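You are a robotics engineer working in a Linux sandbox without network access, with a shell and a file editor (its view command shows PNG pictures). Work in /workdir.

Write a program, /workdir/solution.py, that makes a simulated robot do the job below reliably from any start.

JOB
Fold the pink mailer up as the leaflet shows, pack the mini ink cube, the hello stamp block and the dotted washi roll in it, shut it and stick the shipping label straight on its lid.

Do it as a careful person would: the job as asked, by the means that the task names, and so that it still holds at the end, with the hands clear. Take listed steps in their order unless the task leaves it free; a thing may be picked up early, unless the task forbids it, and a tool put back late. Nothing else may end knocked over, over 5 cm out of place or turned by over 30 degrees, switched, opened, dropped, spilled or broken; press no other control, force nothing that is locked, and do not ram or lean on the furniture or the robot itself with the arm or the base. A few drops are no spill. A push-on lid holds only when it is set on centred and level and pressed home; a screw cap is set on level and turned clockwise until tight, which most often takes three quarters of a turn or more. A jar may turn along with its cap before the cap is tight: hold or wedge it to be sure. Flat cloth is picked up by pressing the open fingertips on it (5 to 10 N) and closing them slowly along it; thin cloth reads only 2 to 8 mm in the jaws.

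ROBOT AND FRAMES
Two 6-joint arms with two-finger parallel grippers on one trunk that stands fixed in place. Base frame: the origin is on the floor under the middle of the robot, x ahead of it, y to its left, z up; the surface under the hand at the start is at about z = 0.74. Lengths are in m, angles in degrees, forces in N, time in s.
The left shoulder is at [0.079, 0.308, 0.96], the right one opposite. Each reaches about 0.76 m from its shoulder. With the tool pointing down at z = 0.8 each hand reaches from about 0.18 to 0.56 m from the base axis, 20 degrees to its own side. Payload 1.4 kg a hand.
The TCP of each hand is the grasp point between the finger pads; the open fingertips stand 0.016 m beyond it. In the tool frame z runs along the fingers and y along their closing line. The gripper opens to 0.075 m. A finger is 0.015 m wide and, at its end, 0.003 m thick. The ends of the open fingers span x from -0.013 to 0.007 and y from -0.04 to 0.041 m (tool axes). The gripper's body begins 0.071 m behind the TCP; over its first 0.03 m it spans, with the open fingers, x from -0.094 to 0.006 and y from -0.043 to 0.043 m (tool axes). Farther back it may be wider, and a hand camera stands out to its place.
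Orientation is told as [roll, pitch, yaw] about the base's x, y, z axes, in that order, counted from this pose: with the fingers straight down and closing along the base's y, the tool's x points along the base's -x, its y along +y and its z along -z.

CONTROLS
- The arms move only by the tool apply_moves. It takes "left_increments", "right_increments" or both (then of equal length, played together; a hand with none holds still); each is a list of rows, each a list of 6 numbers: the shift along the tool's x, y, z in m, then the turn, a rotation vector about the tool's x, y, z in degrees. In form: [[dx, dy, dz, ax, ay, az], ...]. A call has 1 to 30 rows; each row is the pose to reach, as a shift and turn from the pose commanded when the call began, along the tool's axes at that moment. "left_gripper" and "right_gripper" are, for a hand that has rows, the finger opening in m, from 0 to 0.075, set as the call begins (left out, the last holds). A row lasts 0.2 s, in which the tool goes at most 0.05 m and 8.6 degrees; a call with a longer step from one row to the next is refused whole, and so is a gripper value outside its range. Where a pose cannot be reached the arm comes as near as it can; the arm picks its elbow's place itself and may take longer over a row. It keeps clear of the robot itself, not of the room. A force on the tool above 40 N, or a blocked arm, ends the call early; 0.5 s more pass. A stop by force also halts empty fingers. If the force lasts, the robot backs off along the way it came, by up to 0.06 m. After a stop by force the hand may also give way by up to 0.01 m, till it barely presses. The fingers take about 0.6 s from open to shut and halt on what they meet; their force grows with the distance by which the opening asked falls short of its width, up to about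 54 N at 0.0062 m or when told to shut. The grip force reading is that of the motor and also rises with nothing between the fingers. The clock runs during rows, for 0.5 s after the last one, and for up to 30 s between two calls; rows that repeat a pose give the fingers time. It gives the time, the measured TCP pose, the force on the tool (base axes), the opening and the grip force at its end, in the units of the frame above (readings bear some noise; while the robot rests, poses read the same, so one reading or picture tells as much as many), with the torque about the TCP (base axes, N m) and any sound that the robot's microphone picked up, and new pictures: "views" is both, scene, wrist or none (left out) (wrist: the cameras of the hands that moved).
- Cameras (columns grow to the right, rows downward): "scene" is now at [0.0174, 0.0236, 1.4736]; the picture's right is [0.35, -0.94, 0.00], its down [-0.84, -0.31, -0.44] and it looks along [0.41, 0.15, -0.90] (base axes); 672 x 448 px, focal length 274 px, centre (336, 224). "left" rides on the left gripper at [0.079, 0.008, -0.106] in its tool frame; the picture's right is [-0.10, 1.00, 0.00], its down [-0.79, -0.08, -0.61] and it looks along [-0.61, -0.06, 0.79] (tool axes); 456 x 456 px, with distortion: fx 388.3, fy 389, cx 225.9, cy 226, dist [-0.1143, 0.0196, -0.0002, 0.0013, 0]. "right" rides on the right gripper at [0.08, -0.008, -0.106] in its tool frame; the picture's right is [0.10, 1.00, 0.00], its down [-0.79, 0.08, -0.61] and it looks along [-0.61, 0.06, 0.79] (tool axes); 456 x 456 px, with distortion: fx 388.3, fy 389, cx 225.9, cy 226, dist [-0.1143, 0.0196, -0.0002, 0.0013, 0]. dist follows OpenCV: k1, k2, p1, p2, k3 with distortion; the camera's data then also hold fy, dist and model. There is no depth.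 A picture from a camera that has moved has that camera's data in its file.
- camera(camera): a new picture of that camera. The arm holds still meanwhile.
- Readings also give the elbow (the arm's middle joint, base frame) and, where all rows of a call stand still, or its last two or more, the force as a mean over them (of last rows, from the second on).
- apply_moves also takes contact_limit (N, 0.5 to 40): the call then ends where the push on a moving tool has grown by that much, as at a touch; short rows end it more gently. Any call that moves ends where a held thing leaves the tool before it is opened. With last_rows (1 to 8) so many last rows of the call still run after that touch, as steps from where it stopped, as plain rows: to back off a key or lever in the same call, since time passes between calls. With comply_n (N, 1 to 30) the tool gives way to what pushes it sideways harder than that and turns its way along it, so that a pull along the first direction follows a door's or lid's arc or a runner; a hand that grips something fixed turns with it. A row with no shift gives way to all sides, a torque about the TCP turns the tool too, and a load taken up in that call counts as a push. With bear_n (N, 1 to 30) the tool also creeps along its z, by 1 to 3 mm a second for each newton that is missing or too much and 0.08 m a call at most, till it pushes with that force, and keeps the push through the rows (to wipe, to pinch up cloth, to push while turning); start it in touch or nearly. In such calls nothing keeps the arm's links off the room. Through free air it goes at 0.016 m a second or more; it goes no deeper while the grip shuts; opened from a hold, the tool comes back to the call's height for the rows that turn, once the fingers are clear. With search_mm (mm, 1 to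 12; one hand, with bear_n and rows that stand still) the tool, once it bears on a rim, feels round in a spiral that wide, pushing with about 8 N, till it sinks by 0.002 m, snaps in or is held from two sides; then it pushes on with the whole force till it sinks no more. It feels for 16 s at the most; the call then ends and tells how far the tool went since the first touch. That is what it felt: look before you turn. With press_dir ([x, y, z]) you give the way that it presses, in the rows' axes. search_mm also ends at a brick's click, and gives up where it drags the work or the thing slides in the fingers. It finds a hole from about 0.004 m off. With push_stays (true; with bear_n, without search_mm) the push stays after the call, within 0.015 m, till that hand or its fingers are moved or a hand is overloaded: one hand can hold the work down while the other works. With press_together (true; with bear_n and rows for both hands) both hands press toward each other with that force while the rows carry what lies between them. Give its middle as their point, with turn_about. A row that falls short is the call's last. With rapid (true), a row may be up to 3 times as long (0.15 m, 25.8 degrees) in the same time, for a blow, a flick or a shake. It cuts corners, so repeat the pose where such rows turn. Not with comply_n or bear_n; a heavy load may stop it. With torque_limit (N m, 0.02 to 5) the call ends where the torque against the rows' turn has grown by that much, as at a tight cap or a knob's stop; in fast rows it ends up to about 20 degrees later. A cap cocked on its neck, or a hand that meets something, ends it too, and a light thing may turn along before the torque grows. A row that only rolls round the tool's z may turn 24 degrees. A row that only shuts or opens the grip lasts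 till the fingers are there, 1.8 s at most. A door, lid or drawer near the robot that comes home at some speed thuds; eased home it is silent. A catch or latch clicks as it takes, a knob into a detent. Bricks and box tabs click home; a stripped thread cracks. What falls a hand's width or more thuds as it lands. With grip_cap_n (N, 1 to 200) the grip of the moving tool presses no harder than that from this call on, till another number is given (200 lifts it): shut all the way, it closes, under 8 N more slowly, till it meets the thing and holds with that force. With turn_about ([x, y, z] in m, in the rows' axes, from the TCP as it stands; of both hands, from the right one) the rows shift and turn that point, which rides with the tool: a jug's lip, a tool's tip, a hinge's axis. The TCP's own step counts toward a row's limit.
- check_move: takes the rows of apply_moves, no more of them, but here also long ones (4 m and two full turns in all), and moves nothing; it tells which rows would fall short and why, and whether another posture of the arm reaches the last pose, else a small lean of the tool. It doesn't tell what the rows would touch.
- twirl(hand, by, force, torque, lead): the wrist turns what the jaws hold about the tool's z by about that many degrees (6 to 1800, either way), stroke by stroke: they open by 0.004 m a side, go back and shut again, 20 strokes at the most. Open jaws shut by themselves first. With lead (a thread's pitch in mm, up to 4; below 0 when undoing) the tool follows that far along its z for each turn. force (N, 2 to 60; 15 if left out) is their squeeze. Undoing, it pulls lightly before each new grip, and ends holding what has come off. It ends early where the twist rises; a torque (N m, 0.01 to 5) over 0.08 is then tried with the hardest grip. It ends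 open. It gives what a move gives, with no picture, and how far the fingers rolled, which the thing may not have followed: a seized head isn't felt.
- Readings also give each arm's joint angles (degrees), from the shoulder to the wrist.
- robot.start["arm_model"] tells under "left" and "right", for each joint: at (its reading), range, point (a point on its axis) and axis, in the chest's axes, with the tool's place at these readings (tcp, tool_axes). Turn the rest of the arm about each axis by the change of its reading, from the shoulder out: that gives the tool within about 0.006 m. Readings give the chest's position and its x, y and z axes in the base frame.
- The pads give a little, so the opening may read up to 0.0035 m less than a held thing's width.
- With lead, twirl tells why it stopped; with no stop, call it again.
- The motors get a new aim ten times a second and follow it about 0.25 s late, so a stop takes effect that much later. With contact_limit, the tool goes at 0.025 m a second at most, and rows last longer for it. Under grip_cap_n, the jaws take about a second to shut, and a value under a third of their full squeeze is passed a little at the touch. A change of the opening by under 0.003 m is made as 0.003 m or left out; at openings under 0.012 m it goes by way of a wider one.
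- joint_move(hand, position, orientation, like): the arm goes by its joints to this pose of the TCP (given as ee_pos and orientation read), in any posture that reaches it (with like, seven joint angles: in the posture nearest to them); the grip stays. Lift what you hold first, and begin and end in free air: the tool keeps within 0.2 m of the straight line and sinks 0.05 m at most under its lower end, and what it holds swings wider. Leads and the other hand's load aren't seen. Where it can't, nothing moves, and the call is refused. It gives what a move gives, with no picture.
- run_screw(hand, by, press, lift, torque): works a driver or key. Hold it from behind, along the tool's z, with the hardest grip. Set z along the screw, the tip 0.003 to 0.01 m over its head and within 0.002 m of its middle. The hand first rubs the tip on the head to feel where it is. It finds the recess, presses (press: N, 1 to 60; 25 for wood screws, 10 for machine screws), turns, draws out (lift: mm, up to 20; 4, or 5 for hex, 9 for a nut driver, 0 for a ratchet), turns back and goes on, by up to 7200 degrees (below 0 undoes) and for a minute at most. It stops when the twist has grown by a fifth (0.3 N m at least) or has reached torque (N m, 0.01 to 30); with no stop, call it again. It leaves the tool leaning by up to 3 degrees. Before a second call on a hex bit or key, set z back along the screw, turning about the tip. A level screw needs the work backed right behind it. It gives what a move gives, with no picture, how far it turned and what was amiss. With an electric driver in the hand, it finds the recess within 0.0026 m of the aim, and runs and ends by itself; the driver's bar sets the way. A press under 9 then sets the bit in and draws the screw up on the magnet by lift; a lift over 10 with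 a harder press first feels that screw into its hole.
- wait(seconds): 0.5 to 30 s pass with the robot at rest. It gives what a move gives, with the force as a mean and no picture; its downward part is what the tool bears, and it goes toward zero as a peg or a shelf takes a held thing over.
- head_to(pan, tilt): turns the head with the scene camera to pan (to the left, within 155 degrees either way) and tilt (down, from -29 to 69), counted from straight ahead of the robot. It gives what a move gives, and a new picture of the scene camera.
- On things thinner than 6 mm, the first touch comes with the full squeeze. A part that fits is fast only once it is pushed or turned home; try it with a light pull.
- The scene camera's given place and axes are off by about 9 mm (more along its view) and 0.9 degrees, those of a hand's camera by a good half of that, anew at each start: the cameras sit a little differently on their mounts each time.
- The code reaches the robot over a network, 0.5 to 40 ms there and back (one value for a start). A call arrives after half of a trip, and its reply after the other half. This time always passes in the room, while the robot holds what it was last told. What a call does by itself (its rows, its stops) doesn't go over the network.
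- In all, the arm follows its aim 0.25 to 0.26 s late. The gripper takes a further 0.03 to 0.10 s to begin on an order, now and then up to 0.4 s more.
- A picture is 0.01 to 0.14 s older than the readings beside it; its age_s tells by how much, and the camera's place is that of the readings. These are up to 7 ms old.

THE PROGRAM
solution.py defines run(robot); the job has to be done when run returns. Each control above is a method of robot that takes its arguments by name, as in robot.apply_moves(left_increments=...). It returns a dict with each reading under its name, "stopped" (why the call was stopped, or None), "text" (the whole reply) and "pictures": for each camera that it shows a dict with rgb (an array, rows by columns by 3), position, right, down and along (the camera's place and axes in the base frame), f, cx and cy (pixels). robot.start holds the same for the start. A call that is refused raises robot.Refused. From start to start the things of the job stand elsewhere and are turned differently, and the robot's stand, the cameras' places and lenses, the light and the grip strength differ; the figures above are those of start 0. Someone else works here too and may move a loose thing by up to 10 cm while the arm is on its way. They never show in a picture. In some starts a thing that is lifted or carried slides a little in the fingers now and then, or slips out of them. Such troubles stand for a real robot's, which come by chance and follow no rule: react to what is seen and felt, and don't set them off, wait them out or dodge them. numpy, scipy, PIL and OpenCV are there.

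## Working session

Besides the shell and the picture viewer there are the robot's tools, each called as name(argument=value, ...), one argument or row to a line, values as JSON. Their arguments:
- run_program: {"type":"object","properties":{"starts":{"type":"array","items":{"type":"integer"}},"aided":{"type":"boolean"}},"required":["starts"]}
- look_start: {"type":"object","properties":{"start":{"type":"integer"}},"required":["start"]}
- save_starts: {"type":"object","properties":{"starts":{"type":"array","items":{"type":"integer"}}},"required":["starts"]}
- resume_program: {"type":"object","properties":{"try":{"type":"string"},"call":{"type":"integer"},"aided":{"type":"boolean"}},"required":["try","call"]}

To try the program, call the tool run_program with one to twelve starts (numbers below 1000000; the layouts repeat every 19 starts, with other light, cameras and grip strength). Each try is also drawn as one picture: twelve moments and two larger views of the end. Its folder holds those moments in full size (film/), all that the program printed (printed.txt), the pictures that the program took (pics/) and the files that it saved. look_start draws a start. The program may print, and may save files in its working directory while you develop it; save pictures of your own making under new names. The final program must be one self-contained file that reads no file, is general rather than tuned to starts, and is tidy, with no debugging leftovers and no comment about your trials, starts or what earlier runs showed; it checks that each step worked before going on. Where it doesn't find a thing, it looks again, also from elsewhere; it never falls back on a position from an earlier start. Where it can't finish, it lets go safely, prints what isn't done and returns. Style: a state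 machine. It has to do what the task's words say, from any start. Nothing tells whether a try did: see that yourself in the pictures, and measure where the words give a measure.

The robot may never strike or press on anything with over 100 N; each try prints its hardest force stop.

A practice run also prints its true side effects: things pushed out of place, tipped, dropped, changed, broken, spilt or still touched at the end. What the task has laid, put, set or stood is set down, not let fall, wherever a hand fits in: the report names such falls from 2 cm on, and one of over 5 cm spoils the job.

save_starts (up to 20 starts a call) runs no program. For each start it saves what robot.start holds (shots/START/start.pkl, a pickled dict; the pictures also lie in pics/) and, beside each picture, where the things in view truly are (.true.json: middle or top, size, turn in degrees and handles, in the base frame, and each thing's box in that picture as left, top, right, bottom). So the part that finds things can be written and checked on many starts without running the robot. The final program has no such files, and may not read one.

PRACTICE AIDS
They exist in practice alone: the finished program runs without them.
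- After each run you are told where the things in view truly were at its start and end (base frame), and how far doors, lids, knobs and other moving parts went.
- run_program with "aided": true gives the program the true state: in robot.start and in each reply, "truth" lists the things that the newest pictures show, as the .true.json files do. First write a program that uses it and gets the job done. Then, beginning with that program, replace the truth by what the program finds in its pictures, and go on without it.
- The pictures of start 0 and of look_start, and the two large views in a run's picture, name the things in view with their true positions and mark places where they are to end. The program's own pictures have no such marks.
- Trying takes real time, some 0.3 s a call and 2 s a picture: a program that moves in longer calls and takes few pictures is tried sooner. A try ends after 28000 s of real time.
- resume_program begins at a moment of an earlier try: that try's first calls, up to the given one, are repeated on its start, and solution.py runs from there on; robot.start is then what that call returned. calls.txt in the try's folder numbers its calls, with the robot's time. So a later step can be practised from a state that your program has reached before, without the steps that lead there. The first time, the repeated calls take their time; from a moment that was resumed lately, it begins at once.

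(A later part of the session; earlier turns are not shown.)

resume_program(
  try="105_start186",
  call=126,
  aided=true,
)

```text
start 186: the program ran to its end; ended at 286 s after 100 calls; force stops 0; side effects: km mat is still touched; km box is still touched; km box flap is still touched; picture: runs/111_start186/film.png
truly, at the start (base frame, m): pink mailer middle [0.424, -0.052, 0.75], turned 121.0 degrees; mini ink cube middle [0.198, 0.212, 0.758], turned 45.0 degrees; pink mailer inside top [0.42, -0.055, 0.752], turned 121.0 degrees; hello stamp block middle [0.294, 0.18, 0.758], turned -162.0 degrees; dotted washi roll middle [0.42, 0.172, 0.757], turned -10.0 degrees; shipping label middle [0.383, -0.375, 0.824], turned -91.0 degrees; pink mailer lid middle [0.291, -0.132, 0.75], turned to -0.0 degrees (shut 90.0, open 0.0); pink mailer right inner wall middle [0.336, 0.092, 0.75], turned to -0.0 degrees (shut 90.0, open 0.0); pink mailer right wall top middle [0.351, 0.067, 0.75], turned to -0.0 degrees (shut 90.0, open 0.0); pink mailer back wall middle [0.357, -0.093, 0.75], turned to -0.0 degrees (shut 90.0, open 0.0); pink mailer left lid wing middle [0.338, -0.211, 0.75], turned to 0.0 degrees (shut 90.0, open 0.0); pink mailer right outer wall middle [0.367, 0.042, 0.75], turned to 0.0 degrees (shut 90.0, open 0.0); pink mailer tuck flap middle [0.229, -0.17, 0.75], turned to -0.0 degrees (shut 90.0, open 0.0); pink mailer right lid wing middle [0.244, -0.055, 0.75], turned to 0.0 degrees (shut 90.0, open 0.0); pink mailer left back ear middle [0.411, -0.18, 0.75], turned to 0.0 degrees (shut 90.0, open 0.0); green project mat middle [0.374, -0.06, 0.744], turned -91.0 degrees
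truly, at the end (base frame, m): pink mailer middle [0.344, -0.041, 0.75], turned -97.0 degrees; mini ink cube middle [0.198, 0.212, 0.758], turned 45.0 degrees; pink mailer inside top [0.348, -0.042, 0.752], turned -97.0 degrees; hello stamp block middle [0.403, 0.294, 0.758], turned 179.0 degrees; dotted washi roll middle [0.419, 0.211, 0.757], turned -12.0 degrees; shipping label middle [0.383, -0.375, 0.824], turned -91.0 degrees; pink mailer tuck flap middle [0.57, -0.069, 0.75], turned to 0.0 degrees (shut 90.0, open 0.0); green project mat middle [0.373, -0.06, 0.744], turned -91.0 degrees; pink mailer right outer wall middle [0.331, -0.151, 0.751], turned to 0.1 degrees (shut 90.0, open 0.0); pink mailer lid middle [0.498, -0.06, 0.751], turned to -0.1 degrees (shut 90.0, open 0.0); pink mailer left lid wing middle [0.509, 0.03, 0.751], turned to 0.2 degrees (shut 90.0, open 0.0); pink mailer back wall middle [0.422, -0.051, 0.751], turned to 0.0 degrees (shut 90.0, open 0.0); pink mailer right back ear middle [0.408, -0.152, 0.751], turned to 0.1 degrees (shut 90.0, open 0.0); pink mailer right wall top middle [0.328, -0.18, 0.751], turned to 0.0 degrees (shut 90.0, open 0.0); pink mailer front wall middle [0.267, -0.032, 0.751], turned to 0.1 degrees (shut 90.0, open 0.0); pink mailer right front ear middle [0.256, -0.134, 0.751], turned to 0.1 degrees (shut 90.0, open 0.0)
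truly, parts that move: pink mailer lid turns from 90 (shut) to 0 (open) degrees: -0 at the start, -0.1 to 7.4 on the way, -0.1 at the end; pink mailer right inner wall turns from 90 (shut) to 0 (open) degrees: -0 at the start, -0 to -0 on the way, 0 at the end; pink mailer right wall top turns from 90 (shut) to 0 (open) degrees: -0 at the start, -0 to -0 on the way, 0 at the end; pink mailer back wall turns from 90 (shut) to 0 (open) degrees: -0 at the start, -0 to 10.3 on the way, 0 at the end; pink mailer left lid wing turns from 90 (shut) to 0 (open) degrees: 0 at the start, 0 to 0.2 on the way, 0.2 at the end; pink mailer right outer wall turns from 90 (shut) to 0 (open) degrees: 0 at the start, 0 to 0.1 on the way, 0.1 at the end; pink mailer tuck flap turns from 90 (shut) to 0 (open) degrees: -0 at the start, -0 to 0.1 on the way, 0 at the end; pink mailer right lid wing turns from 90 (shut) to 0 (open) degrees: 0 at the start, 0 to 0.2 on the way, 0.2 at the end
```

```bash
cd /workdir && grep -hE "TRIAL|!!|Error" runs/111_*/log.txt | cut -c1-150
```

```text
TRIAL 5.5 6 0 25 [-3.8 -5.7 -1.4] [ -2.7 -44.9  11.7] SLIP -0.0
TRIAL 3.5 6 0 25 [-4.8 -1.7 -1.2] [ -4.9 -24.9   6.1] SLIP 0.0
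TRIAL 4.5 6 0 25 [-4.6 -4.2 -1.1] [ -1.1 -35.9  10.1] SLIP -0.0
TRIAL 4.5 12 0 25 [-3.5 -2.2 -1. ] [ -4.3 -34.9   6.4] SLIP -0.0
TRIAL 5.5 12 0 25 [-4.2 -4.  -0.8] [ -2.6 -44.   13.5] SLIP -0.0
TRIAL 4.5 6 1 25 [-3.1 -2.5 -1.4] [ -2.6 -35.1   7. ] SLIP -0.0
TRIAL 3.5 12 0 25 [-2.2 -1.3 -1.1] [ -9.6 -18.8  -5.2] ok 0.1
TRIAL 3.5 18 0 25 [-4.5 -1.6 -0.2] [-10.7 -22.5  -1.7] SLIP 0.1
TRIAL 5.5 6 0 25 [-5.8 -2.6 -1.5] [ -4.1 -45.4   9.2] SLIP -0.0
TRIAL 3.5 6 0 25 [-3.2 -1.2 -0.7] [-0.7 -2.2 -8.8] ok 10.3
!! ^^^^^^^^^^^^^^^^^
```

```bash
cd /workdir && cat > dev/x_pry.py <<'E'
def main(robot):
    job=restore(robot); hand=job.worker; home=job.tracker.box.copy()
    def trial(force=5,tilt=6,down=2.5,R=163,rel=0,gap=60,on_=1,lean=25):
        if apart(home,job.tracker.box)[1]>4.5: job.park(); drag(job.room,home); job.park(); job.room.look([])
        hold_floor(job.helper)
        def pose(angle, out=0, up=0):
            point = (HALF_DEPTH + R * cos(angle), 67.4 + out, R * sin(angle) + up)
            return stance(point, 180, (lean+rel*angle, 180), (tilt, 90), at=(6, gap/2 if gap else -1.8, 0))
        def push(angle, inward, onward):
            return -onward * sin(angle), -inward, onward * cos(angle)
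        hand.approach(pose(0, 8, 20), gap)
        hand.go(pose(0, 7, 1), speed=40)
        hand.go(pose(0, 3), speed=20, push=push(0, 1, -2.5))
        hand.go(pose(0), push=push(0, force, -2.5))
        if down>2.5: hand.go(pose(0), push=push(0, force+1, -down))
        e0=hand.miss()
        up=(4,8,12,16,19)
        hand.go(*map(pose, up), push=[push(angle, force, on_) for angle in up])
        e=hand.miss(); b=ang('back'); out=f"{'ok' if b>4 else 'SLIP'} {e0.round()} {e.round()} {b} {ang('lid')}"
        if not b>4: hand.go(pose(18,10)); 
        else: hand.go(pose(10),pose(1),push=push(0,2,0)); hand.go(pose(1,10))
        return out
    for rep in range(3):
        for v in (dict(),dict(down=7),dict(R=176),dict(rel=1.2),dict(gap=0,tilt=-2),dict(gap=0,tilt=12),dict(tilt=3)):
            log('TRIAL',v,trial(**v))
E
dev/py dev/build.py dev from=105.186:126 exp=dev/x_pry.py
```

```text
(no output)
```

resume_program(
  try="105_start186",
  call=126,
  aided=true,
)

```text
start 186: the program ran to its end; ended at 432 s after 234 calls; force stops 0; side effects: km mat is still touched; km box is still touched; picture: runs/112_start186/film.png
truly, at the start (base frame, m): pink mailer middle [0.424, -0.052, 0.75], turned 121.0 degrees; mini ink cube middle [0.198, 0.212, 0.758], turned 45.0 degrees; pink mailer inside top [0.42, -0.055, 0.752], turned 121.0 degrees; hello stamp block middle [0.294, 0.18, 0.758], turned -162.0 degrees; dotted washi roll middle [0.42, 0.172, 0.757], turned -10.0 degrees; shipping label middle [0.383, -0.375, 0.824], turned -91.0 degrees; pink mailer lid middle [0.291, -0.132, 0.75], turned to -0.0 degrees (shut 90.0, open 0.0); pink mailer right inner wall middle [0.336, 0.092, 0.75], turned to -0.0 degrees (shut 90.0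, open 0.0); pink mailer right wall top middle [0.351, 0.067, 0.75], turned to -0.0 degrees (shut 90.0, open 0.0); pink mailer back wall middle [0.357, -0.093, 0.75], turned to -0.0 degrees (shut 90.0, open 0.0); pink mailer left lid wing middle [0.338, -0.211, 0.75], turned to 0.0 degrees (shut 90.0, open 0.0); pink mailer right outer wall middle [0.367, 0.042, 0.75], turned to 0.0 degrees (shut 90.0, open 0.0); pink mailer tuck flap middle [0.229, -0.17, 0.75], turned to -0.0 degrees (shut 90.0, open 0.0); pink mailer right lid wing middle [0.244, -0.055, 0.75], turned to 0.0 degrees (shut 90.0, open 0.0); pink mailer left back ear middle [0.411, -0.18, 0.75], turned to 0.0 degrees (shut 90.0, open 0.0); green project mat middle [0.374, -0.06, 0.744], turned -91.0 degrees
truly, at the end (base frame, m): pink mailer middle [0.335, -0.039, 0.75], turned -92.0 degrees; mini ink cube middle [0.198, 0.212, 0.758], turned 45.0 degrees; pink mailer inside top [0.339, -0.039, 0.752], turned -92.0 degrees; hello stamp block middle [0.403, 0.294, 0.758], turned 179.0 degrees; dotted washi roll middle [0.419, 0.211, 0.757], turned -12.0 degrees; shipping label middle [0.383, -0.375, 0.824], turned -91.0 degrees; pink mailer tuck flap middle [0.562, -0.046, 0.751], turned to 0.2 degrees (shut 90.0, open 0.0); green project mat middle [0.373, -0.06, 0.744], turned -91.0 degrees; pink mailer right outer wall middle [0.332, -0.149, 0.751], turned to 0.1 degrees (shut 90.0, open 0.0); pink mailer lid middle [0.49, -0.044, 0.751], turned to -0.1 degrees (shut 90.0, open 0.0); pink mailer left lid wing middle [0.493, 0.047, 0.751], turned to 0.3 degrees (shut 90.0, open 0.0); pink mailer front wall middle [0.258, -0.036, 0.751], turned to 0.1 degrees (shut 90.0, open 0.0); pink mailer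 right front ear middle [0.255, -0.138, 0.751], turned to 0.1 degrees (shut 90.0, open 0.0); pink mailer right wall top middle [0.331, -0.179, 0.751], turned to 0.0 degrees (shut 90.0, open 0.0); pink mailer back wall middle [0.413, -0.041, 0.751], turned to 0.1 degrees (shut 90.0, open 0.0); pink mailer right back ear middle [0.408, -0.143, 0.751], turned to 0.1 degrees (shut 90.0, open 0.0)
truly, parts that move: pink mailer lid turns from 90 (shut) to 0 (open) degrees: -0 at the start, -0.2 to 8.5 on the way, -0.1 at the end; pink mailer right inner wall turns from 90 (shut) to 0 (open) degrees: -0 at the start, -0 to -0 on the way, 0 at the end; pink mailer right wall top turns from 90 (shut) to 0 (open) degrees: -0 at the start, -0 to -0 on the way, 0 at the end; pink mailer back wall turns from 90 (shut) to 0 (open) degrees: -0 at the start, -0 to 11.9 on the way, 0.1 at the end; pink mailer left lid wing turns from 90 (shut) to 0 (open) degrees: 0 at the start, 0 to 0.3 on the way, 0.3 at the end; pink mailer right outer wall turns from 90 (shut) to 0 (open) degrees: 0 at the start, 0 to 0.1 on the way, 0.1 at the end; pink mailer tuck flap turns from 90 (shut) to 0 (open) degrees: -0 at the start, -0.2 to 0.2 on the way, 0.2 at the end; pink mailer right lid wing turns from 90 (shut) to 0 (open) degrees: 0 at the start, 0 to 0.1 on the way, 0.1 at the end
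```

```bash
cd /workdir && grep -hE "TRIAL|!!|Error" runs/112_*/log.txt | cut -c1-150
```

```text
TRIAL {} SLIP [-4. -4. -1.] [ -3. -39.   7.] -0.0 0.6
TRIAL {'down': 7} SLIP [-5. -4. -1.] [ -2. -39.   9.] -0.0 0.0
TRIAL {'R': 176} SLIP [-3. -3. -1.] [ -4. -39.   6.] 0.0 0.7
TRIAL {'rel': 1.2} SLIP [-3. -3. -1.] [ -3. -43.  14.] -0.0 0.0
TRIAL {'gap': 0, 'tilt': -2} SLIP [-5. -1. -2.] [ -5. -39.   2.] -0.0 0.6
TRIAL {'gap': 0, 'tilt': 12} SLIP [-4. -1. -0.] [-11. -22.  -4.] 0.1 -0.2
TRIAL {'tilt': 3} ok [-4. -2. -1.] [-3. -2. -8.] 11.2 8.0
TRIAL {} ok [-6. -2. -2.] [-3. -2. -7.] 11.6 8.2
TRIAL {'down': 7} ok [-4. -2. -0.] [-3. -2. -6.] 11.6 8.3
TRIAL {'R': 176} ok [-5. -2. -0.] [-3. -3. -7.] 11.1 8.2
TRIAL {'rel': 1.2} ok [-5. -3. -1.] [-3. -3. -6.] 11.9 8.5
TRIAL {'gap': 0, 'tilt': -2} SLIP [-3. -1. -1.] [ -2. -39.   8.] -0.0 0.2
TRIAL {'gap': 0, 'tilt': 12} SLIP [-4. -2. -1.] [ -8. -35.  11.] 0.1 -0.1
TRIAL {'tilt': 3} ok [-3. -3. -1.] [-1. -3. -7.] 11.3 8.0
TRIAL {} ok [-4. -2. -1.] [-1. -2. -9.] 10.8 8.0
TRIAL {'down': 7} ok [-5. -2. -1.] [-3. -2. -8.] 11.3 8.0
TRIAL {'R': 176} ok [-6. -2. -1.] [-3. -4. -7.] 11.2 8.5
TRIAL {'rel': 1.2} ok [-4. -2. -1.] [-3. -2. -6.] 11.8 8.5
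TRIAL {'gap': 0, 'tilt': -2} SLIP [-3.  0. -1.] [ -1. -40.   6.] 0.0 0.0
TRIAL {'gap': 0, 'tilt': 12} SLIP [-3. -0. -0.] [ -5. -36.  11.] 0.1 -0.1
TRIAL {'tilt': 3} ok [-4. -2. -1.] [-2. -2. -9.] 11.2 7.8
```

```bash
cd /workdir && grep -hE "TRIAL|drag|press_on" runs/112_*/log.txt | grep -v settle | awk '/TRIAL/{n++} !/TRIAL/{print n": "$0}' | grep -E "F\[[-0-9]+ [-0-9]+ -[12][0-9]" | cut -c1-100; dev/py - <<'E'
s=open('dev/x_pry.py').read()
s=s.replace("on_=1,lean=25):","on_=1,lean=25,less=0):").replace("        up=(4,8,12,16,19)\n","        up=(4,8,12,16,19); R-=less; y0=plan_of(job.tracker.box)[2]\n").replace("{ang('lid')}\"","{y0:.1f}\"")
s=s[:s.index("    for rep")]+'''    for force in (5,4,3.5,3,4,3.5,3):
        for less in (9,4.5,0):
            log('TRIAL',force,less,trial(force=force,less=less))
'''
open('dev/x_pry.py','w').write(s)
E
dev/py dev/build.py dev from=105.186:126 exp=dev/x_pry.py
```

```text
: [135] hold_floor/press_on r[-1 -49 1] e[-1.3 -12.2 -5.3] F[-0 3 -24] g55.9/0 W2/31 
5: [219] hold_floor/press_on r[-8 -38 3] e[-8.5 -0.9 -3.3] F[1 -1 -22] g55.9/0 W3/24 
```

resume_program(
  try="105_start186",
  call=126,
  aided=true,
)

```text
start 186: the program ran to its end; ended at 418 s after 223 calls; force stops 0; side effects: km box is still touched; picture: runs/113_start186/film.png
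truly, at the start (base frame, m): pink mailer middle [0.424, -0.052, 0.75], turned 121.0 degrees; mini ink cube middle [0.198, 0.212, 0.758], turned 45.0 degrees; pink mailer inside top [0.42, -0.055, 0.752], turned 121.0 degrees; hello stamp block middle [0.294, 0.18, 0.758], turned -162.0 degrees; dotted washi roll middle [0.42, 0.172, 0.757], turned -10.0 degrees; shipping label middle [0.383, -0.375, 0.824], turned -91.0 degrees; pink mailer lid middle [0.291, -0.132, 0.75], turned to -0.0 degrees (shut 90.0, open 0.0); pink mailer right inner wall middle [0.336, 0.092, 0.75], turned to -0.0 degrees (shut 90.0, open 0.0); pink mailer right wall top middle [0.351, 0.067, 0.75], turned to -0.0 degrees (shut 90.0, open 0.0); pink mailer back wall middle [0.357, -0.093, 0.75], turned to -0.0 degrees (shut 90.0, open 0.0); pink mailer left lid wing middle [0.338, -0.211, 0.75], turned to 0.0 degrees (shut 90.0, open 0.0); pink mailer right outer wall middle [0.367, 0.042, 0.75], turned to 0.0 degrees (shut 90.0, open 0.0); pink mailer tuck flap middle [0.229, -0.17, 0.75], turned to -0.0 degrees (shut 90.0, open 0.0); pink mailer right lid wing middle [0.244, -0.055, 0.75], turned to 0.0 degrees (shut 90.0, open 0.0); pink mailer left back ear middle [0.411, -0.18, 0.75], turned to 0.0 degrees (shut 90.0, open 0.0); green project mat middle [0.374, -0.06, 0.744], turned -91.0 degrees
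truly, at the end (base frame, m): pink mailer middle [0.336, -0.038, 0.75], turned -91.0 degrees; mini ink cube middle [0.198, 0.212, 0.758], turned 45.0 degrees; pink mailer inside top [0.34, -0.038, 0.752], turned -91.0 degrees; hello stamp block middle [0.403, 0.294, 0.758], turned 179.0 degrees; dotted washi roll middle [0.419, 0.211, 0.757], turned -12.0 degrees; shipping label middle [0.383, -0.375, 0.824], turned -91.0 degrees; pink mailer tuck flap middle [0.563, -0.042, 0.751], turned to 0.1 degrees (shut 90.0, open 0.0); green project mat middle [0.373, -0.06, 0.744], turned -91.0 degrees; pink mailer right outer wall middle [0.334, -0.148, 0.751], turned to 0.1 degrees (shut 90.0, open 0.0); pink mailer left lid wing middle [0.493, 0.05, 0.751], turned to 0.2 degrees (shut 90.0, open 0.0); pink mailer lid middle [0.491, -0.041, 0.751], turned to -0.1 degrees (shut 90.0, open 0.0); pink mailer front wall middle [0.258, -0.037, 0.751], turned to 0.1 degrees (shut 90.0, open 0.0); pink mailer right front ear middle [0.258, -0.139, 0.751], turned to 0.1 degrees (shut 90.0, open 0.0); pink mailer right wall top middle [0.334, -0.178, 0.751], turned to 0.0 degrees (shut 90.0, open 0.0); pink mailer back wall middle [0.414, -0.039, 0.751], turned to 0.1 degrees (shut 90.0, open 0.0); pink mailer right back ear middle [0.411, -0.142, 0.751], turned to 0.1 degrees (shut 90.0, open 0.0)
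truly, parts that move: pink mailer lid turns from 90 (shut) to 0 (open) degrees: -0 at the start, -0.2 to 8.8 on the way, -0.1 at the end; pink mailer right inner wall turns from 90 (shut) to 0 (open) degrees: -0 at the start, -0 to -0 on the way, 0 at the end; pink mailer right wall top turns from 90 (shut) to 0 (open) degrees: -0 at the start, -0 to -0 on the way, 0 at the end; pink mailer back wall turns from 90 (shut) to 0 (open) degrees: -0 at the start, -0 to 11.9 on the way, 0.1 at the end; pink mailer left lid wing turns from 90 (shut) to 0 (open) degrees: 0 at the start, 0 to 0.2 on the way, 0.2 at the end; pink mailer right outer wall turns from 90 (shut) to 0 (open) degrees: 0 at the start, 0 to 0.1 on the way, 0.1 at the end; pink mailer tuck flap turns from 90 (shut) to 0 (open) degrees: -0 at the start, -0 to 0.2 on the way, 0.1 at the end; pink mailer right lid wing turns from 90 (shut) to 0 (open) degrees: 0 at the start, 0 to 0.2 on the way, 0.2 at the end
```

```bash
cd /workdir && grep -hE "TRIAL|!!|Error" runs/113_*/log.txt | cut -c1-150
```

```text
TRIAL 5 9 SLIP [-4. -3. -2.] [ -0. -41.  12.] -0.0 -0.1
TRIAL 5 4.5 SLIP [-4. -2. -1.] [ -2. -41.  11.] -0.0 -1.0
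TRIAL 5 0 SLIP [-5. -3. -1.] [ -1. -40.  11.] -0.0 -1.8
TRIAL 4 9 ok [-5. -1. -1.] [ 5. -2. -3.] 11.5 -2.6
TRIAL 4 4.5 ok [-7. -3. -1.] [ 0. -3. -6.] 11.5 -2.7
TRIAL 4 0 SLIP [-6. -2. -1.] [ -6. -31.   3.] -0.0 -3.1
TRIAL 3.5 9 SLIP [-4. -1. -1.] [ -5. -23.  -1.] 0.1 -3.6
TRIAL 3.5 4.5 ok [-5. -2. -1.] [ 1. -2. -6.] 11.5 -3.6
TRIAL 3.5 0 SLIP [-6. -2. -1.] [ -4. -27.   8.] 0.0 -3.8
TRIAL 3 9 SLIP [-2. -1. -1.] [  1. -23.   5.] -0.0 -4.2
TRIAL 3 4.5 SLIP [-5. -2. -1.] [ -6. -18.  -2.] 0.1 -4.2
TRIAL 3 0 ok [-5. -1. -1.] [-2. -2. -9.] 11.0 -4.3
TRIAL 4 9 ok [-5. -1. -2.] [ 6. -2. -4.] 11.0 -4.4
TRIAL 4 4.5 SLIP [-4. -2. -1.] [ -8. -28.  -0.] 0.0 -4.5
TRIAL 4 0 ok [-4. -2. -1.] [-3. -3. -6.] 11.9 -4.9
TRIAL 3.5 9 SLIP [-4. -1. -1.] [ -6. -23.   1.] 0.1 -1.1
TRIAL 3.5 4.5 ok [-5. -2. -2.] [ 0. -2. -4.] 11.7 -1.0
TRIAL 3.5 0 ok [-7. -2. -2.] [-4. -2. -9.] 11.2 -1.1
TRIAL 3 9 SLIP [-4. -1. -1.] [ -0. -23.   7.] 0.0 -1.2
TRIAL 3 4.5 ok [-6. -1. -1.] [-0. -1. -5.] 11.8 -1.1
TRIAL 3 0 ok [-5. -2. -1.] [-3. -2. -6.] 11.8 -1.1
```

```bash
cd /workdir && dev/py - <<'E'
import sys; sys.path.insert(0,'dev')
from ed import *
sub('''def hold_side_wall(hand):''','''def hold_floor_middle(hand):
    press_on(hand, "floor's middle", [stance((0, 12, CARD), 90, (35, 90), at=(6, 0, 0))], 56, 25)


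def hold_side_wall(hand):''')
sub('''        hold_floor(self.helper)
        if self.angle("back") < 10:
            pry_lid(self.worker, (5.5, 6.5, 5, 7.5)[self.failures])''','''        hold_floor_middle(self.helper)
        if self.angle("back") < 10:
            pry_lid(self.worker, (5.5, 6.5, 5, 7.5)[self.failures])''')
s=open('dev/x_pry.py').read().replace('hold_floor(','hold_floor_middle(')
s=s[:s.index("    for force")]+'''    for rep in range(3):
        for force in (4.5,5.5,6.5,3.5):
            log('TRIAL',force,trial(force=force,less=3))
        hand.stand_by(); job.helper.back_off()
'''
open('dev/x_pry.py','w').write(s)
E
dev/py dev/build.py lib; (UNTIL=stand_back dev/py dev/dry.py 0 15 10 > tmp/a.txt & UNTIL=stand_back dev/py dev/dry.py 13 11 4 > tmp/b.txt; wait; cat tmp/a.txt tmp/b.txt); dev/py dev/build.py dev from=105.186:126 exp=dev/x_pry.py
```

```text
0 tan[ 492 371 -180 ] drag[354 116 0 ] | raise_lid/pry_lid l-CMDhh -1 4s
15 tan[ 410 263 -180 ] purple[489 226 -15 ] drag[346 -16 -0 ] | raise_lid/pry_lid l-hh 4, raise_lid/pry_lid l-CMDhh -6 5s
10 purple[ 293 -463 -75 ] tan[ 228 -500 45 ] teal[ 228 -415 90 ] drag[338 -96 -9 ] drag[362 -92 -9 ] | raise_lid/pry_lid r-CMDhh -1, raise_lid/swing_lid> r-leaf -2, raise_lid/swing_lid r-leaf -1 8s
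13 purple[392 261 75 ] drag[294 20 0 ] drag[354 20 0 ] | raise_lid/pry_lid l-CMDhh -1 11s
11 teal[395 294 45 ] tan[474 267 0 ] drag[346 16 -0 ] | raise_lid/pry_lid l-CMDhh -3 5s
4 tan[400 379 0 ] drag[342 100 0 ] drag[354 100 0 ] | raise_lid/pry_lid l-CMDhh -1 5s
```

resume_program(
  try="105_start186",
  call=126,
  aided=true,
)

```text
start 186: the program ran to its end; ended at 352 s after 149 calls; force stops 0; side effects: none; picture: runs/114_start186/film.png
truly, at the start (base frame, m): pink mailer middle [0.424, -0.052, 0.75], turned 121.0 degrees; mini ink cube middle [0.198, 0.212, 0.758], turned 45.0 degrees; pink mailer inside top [0.42, -0.055, 0.752], turned 121.0 degrees; hello stamp block middle [0.294, 0.18, 0.758], turned -162.0 degrees; dotted washi roll middle [0.42, 0.172, 0.757], turned -10.0 degrees; shipping label middle [0.383, -0.375, 0.824], turned -91.0 degrees; pink mailer lid middle [0.291, -0.132, 0.75], turned to -0.0 degrees (shut 90.0, open 0.0); pink mailer right inner wall middle [0.336, 0.092, 0.75], turned to -0.0 degrees (shut 90.0, open 0.0); pink mailer right wall top middle [0.351, 0.067, 0.75], turned to -0.0 degrees (shut 90.0, open 0.0); pink mailer back wall middle [0.357, -0.093, 0.75], turned to -0.0 degrees (shut 90.0, open 0.0); pink mailer left lid wing middle [0.338, -0.211, 0.75], turned to 0.0 degrees (shut 90.0, open 0.0); pink mailer right outer wall middle [0.367, 0.042, 0.75], turned to 0.0 degrees (shut 90.0, open 0.0); pink mailer tuck flap middle [0.229, -0.17, 0.75], turned to -0.0 degrees (shut 90.0, open 0.0); pink mailer right lid wing middle [0.244, -0.055, 0.75], turned to 0.0 degrees (shut 90.0, open 0.0); pink mailer left back ear middle [0.411, -0.18, 0.75], turned to 0.0 degrees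 (shut 90.0, open 0.0); green project mat middle [0.374, -0.06, 0.744], turned -91.0 degrees
truly, at the end (base frame, m): pink mailer middle [0.337, -0.035, 0.75], turned -91.0 degrees; mini ink cube middle [0.198, 0.212, 0.758], turned 45.0 degrees; pink mailer inside top [0.341, -0.035, 0.752], turned -91.0 degrees; hello stamp block middle [0.403, 0.294, 0.758], turned 179.0 degrees; dotted washi roll middle [0.419, 0.211, 0.757], turned -12.0 degrees; shipping label middle [0.383, -0.375, 0.824], turned -91.0 degrees; green project mat middle [0.374, -0.06, 0.744], turned -91.0 degrees; pink mailer right outer wall middle [0.336, -0.145, 0.751], turned to 0.1 degrees (shut 90.0, open 0.0); pink mailer back wall middle [0.415, -0.036, 0.751], turned to 0.1 degrees (shut 90.0, open 0.0); pink mailer front wall middle [0.259, -0.034, 0.751], turned to 0.1 degrees (shut 90.0, open 0.0); pink mailer right wall top middle [0.335, -0.175, 0.751], turned to 0.0 degrees (shut 90.0, open 0.0); pink mailer right front ear middle [0.259, -0.136, 0.751], turned to 0.1 degrees (shut 90.0, open 0.0); pink mailer right inner wall middle [0.335, -0.204, 0.751], turned to 0.0 degrees (shut 90.0, open 0.0); pink mailer left inner wall middle [0.339, 0.134, 0.751], turned to 0.0 degrees (shut 90.0, open 0.0); pink mailer left wall top middle [0.339, 0.105, 0.751], turned to 0.0 degrees (shut 90.0, open 0.0); pink mailer left outer wall middle [0.338, 0.075, 0.751], turned to 0.0 degrees (shut 90.0, open 0.0)
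truly, parts that move: pink mailer lid turns from 90 (shut) to 0 (open) degrees: -0 at the start, -0.1 to 8.6 on the way, -0.1 at the end; pink mailer right inner wall turns from 90 (shut) to 0 (open) degrees: -0 at the start, -0 to -0 on the way, 0 at the end; pink mailer right wall top turns from 90 (shut) to 0 (open) degrees: -0 at the start, -0 to -0 on the way, 0 at the end; pink mailer back wall turns from 90 (shut) to 0 (open) degrees: -0 at the start, -0 to 11.9 on the way, 0.1 at the end; pink mailer left lid wing turns from 90 (shut) to 0 (open) degrees: 0 at the start, 0 to 0.2 on the way, 0.2 at the end; pink mailer right outer wall turns from 90 (shut) to 0 (open) degrees: 0 at the start, 0 to 0.1 on the way, 0.1 at the end; pink mailer tuck flap turns from 90 (shut) to 0 (open) degrees: -0 at the start, -0 to 0.1 on the way, 0 at the end; pink mailer right lid wing turns from 90 (shut) to 0 (open) degrees: 0 at the start, 0 to 0 on the way, 0 at the end
```

```bash
cd /workdir && grep -hE "TRIAL|!!|Error|F\[[-0-9]+ [-0-9]+ -[12][0-9]" runs/114_*/log.txt | cut -c1-110
```

```text
[135] hold_floor_middle/press_on r[-9 -22 -1] e[-9 -14.5 -6.9] F[1 3 -26] g55.8/0 W2/32 
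TRIAL 4.5 ok [-5. -2. -2.] [ 0. -2. -8.] 11.1 -0.1
TRIAL 5.5 ok [-5. -2. -1.] [-1. -3. -5.] 11.6 -0.2
TRIAL 6.5 ok [-6. -2. -1.] [-1. -2. -6.] 11.5 -0.4
TRIAL 3.5 ok [-5. -2. -1.] [-1. -2. -6.] 11.9 -0.4
[186] hold_floor_middle/press_on r[-9 -11 1] e[-9.1 -4.3 -5.5] F[1 -1 -23] g55.9/0 W2/25 
TRIAL 4.5 ok [-4. -1. -2.] [ 0. -1. -5.] 11.7 -0.6
TRIAL 5.5 ok [-6. -2. -1.] [-1. -2. -8.] 11.1 -0.5
TRIAL 6.5 ok [-6. -2. -1.] [-1. -2. -6.] 11.5 -0.6
TRIAL 3.5 ok [-5. -2. -1.] [-0. -2. -6.] 11.5 -0.6
[234] hold_floor_middle/press_on r[-9 -10 1] e[-8.7 -3.3 -5.3] F[1 -1 -23] g55.9/0 W4/25 
TRIAL 4.5 ok [-5. -2. -1.] [-1. -2. -5.] 11.7 -0.7
TRIAL 5.5 ok [-5. -2. -2.] [-0. -2. -5.] 11.5 -0.8
TRIAL 6.5 ok [-5. -3. -1.] [-1. -2. -7.] 11.3 -0.9
TRIAL 3.5 ok [-4. -2. -1.] [ 0. -2. -5.] 11.6 -1.0
```

```bash
cd /workdir && dev/py - <<'E'
import sys; sys.path.insert(0,'dev')
from ed import *
sub('''[stance((0, 12, CARD), 90, (35, 90), at=(6, 0, 0))], 56, 25)''','''[stance((0, 18, CARD), 90, (40, 90), at=(6, 0, 0))], 56, 24)''')
sub("(5.5, 6.5, 5, 7.5)[self.failures]","(4.7, 4, 5.5, 3.5)[self.failures]")
sub('''        point = (HALF_DEPTH + 163 * cos(angle), 67.4 + out, 163 * sin(angle) + up)
        return stance(point, 180,''','''        ahead, height = (160 if angle else 163) * polar(angle)
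        return stance((HALF_DEPTH + ahead, 67.4 + out, height + up), 180,''')
sub('''    hand.dwell(1.5)
''','''    require(hand.miss()[1] > -17, "the lid has slipped off the finger")
    hand.dwell(1.5)
''')
E
sed -i "s/P\['hh'\]),4)/P['hh']),int(os.environ.get('HH',4)))/" dev/dry.py; dev/py dev/build.py lib; export HH=15 UNTIL=stand_back; (dev/py dev/dry.py 0 15 10 > tmp/a.txt & dev/py dev/dry.py 13 11 4 15,0,-30,0 > tmp/b.txt; wait; cat tmp/a.txt tmp/b.txt)
```

```text
0 tan[ 492 371 -180 ] drag[354 116 0 ] | raise_lid/pry_lid l-CMDhh 7 4s
15 tan[ 410 263 -180 ] purple[489 226 -15 ] drag[346 -16 -0 ] | raise_lid/pry_lid l-CMDhh 3, lift_front/lift_front_wall l-CMDhh 12 5s
10 purple[ 293 -463 -75 ] tan[ 228 -500 45 ] teal[ 228 -415 90 ] drag[338 -96 -9 ] drag[362 -92 -9 ] | raise_lid/pry_lid r-CMDhh 5, raise_lid/swing_lid> r-leaf -2, raise_lid/swing_lid r-leaf -1 9s
13 purple[392 261 75 ] drag[294 20 0 ] drag[354 20 0 ] | raise_lid/pry_lid l-CMDhh 4, lift_front/lift_front_wall l-CMDhh 14 13s
11 teal[395 294 45 ] tan[474 267 0 ] drag[346 16 -0 ] | raise_lid/pry_lid l-CMDhh 2, lift_front/lift_front_wall l-CMDhh 13 7s
4 tan[400 379 0 ] drag[342 100 0 ] drag[354 100 0 ] | raise_lid/pry_lid l-CMDhh 8 5s
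15 tan[ 410 263 -180 ] purple[489 226 -15 ] drag[346 -16 -0 ] drag[346 -46 -0 ] | raise_lid/pry_lid l-CMDhh 3 5s
```

```bash
cd /workdir && wc -l src/*.py && ls dev && ls | head -50
```

```text
   234 src/10_geometry.py
   123 src/20_mailer.py
   193 src/30_vision.py
   117 src/35_things.py
   251 src/40_tracker.py
   243 src/50_motion.py
   282 src/55_hand.py
   441 src/58_strokes.py
   738 src/60_job.py
  2622 total
at.py
build.py
cam0.py
cases.py
ck.py
dry.py
e1.py
e2.py
e3.py
e3_full.py
e4.py
e5.py
e6.py
e7.py
e_back.py
e_ear.py
e_front.py
ed.py
fa.py
fer.py
fev.py
ffp.py
ft.py
geo.py
harness.py
kin.py
last
lay.py
lg
lib.py
lib0.py
mont.py
mv.py
near.py
opt.py
opt2.py
plan.py
py
rf.py
rfall.py
ru.py
scan10.py
strokes.py
tab.py
top.py
wall.py
x_grip.py
x_probe.py
x_pry.py
x_wing.py
dev
old
pics
runs
shots
solution.py
src
start0
tmp
```

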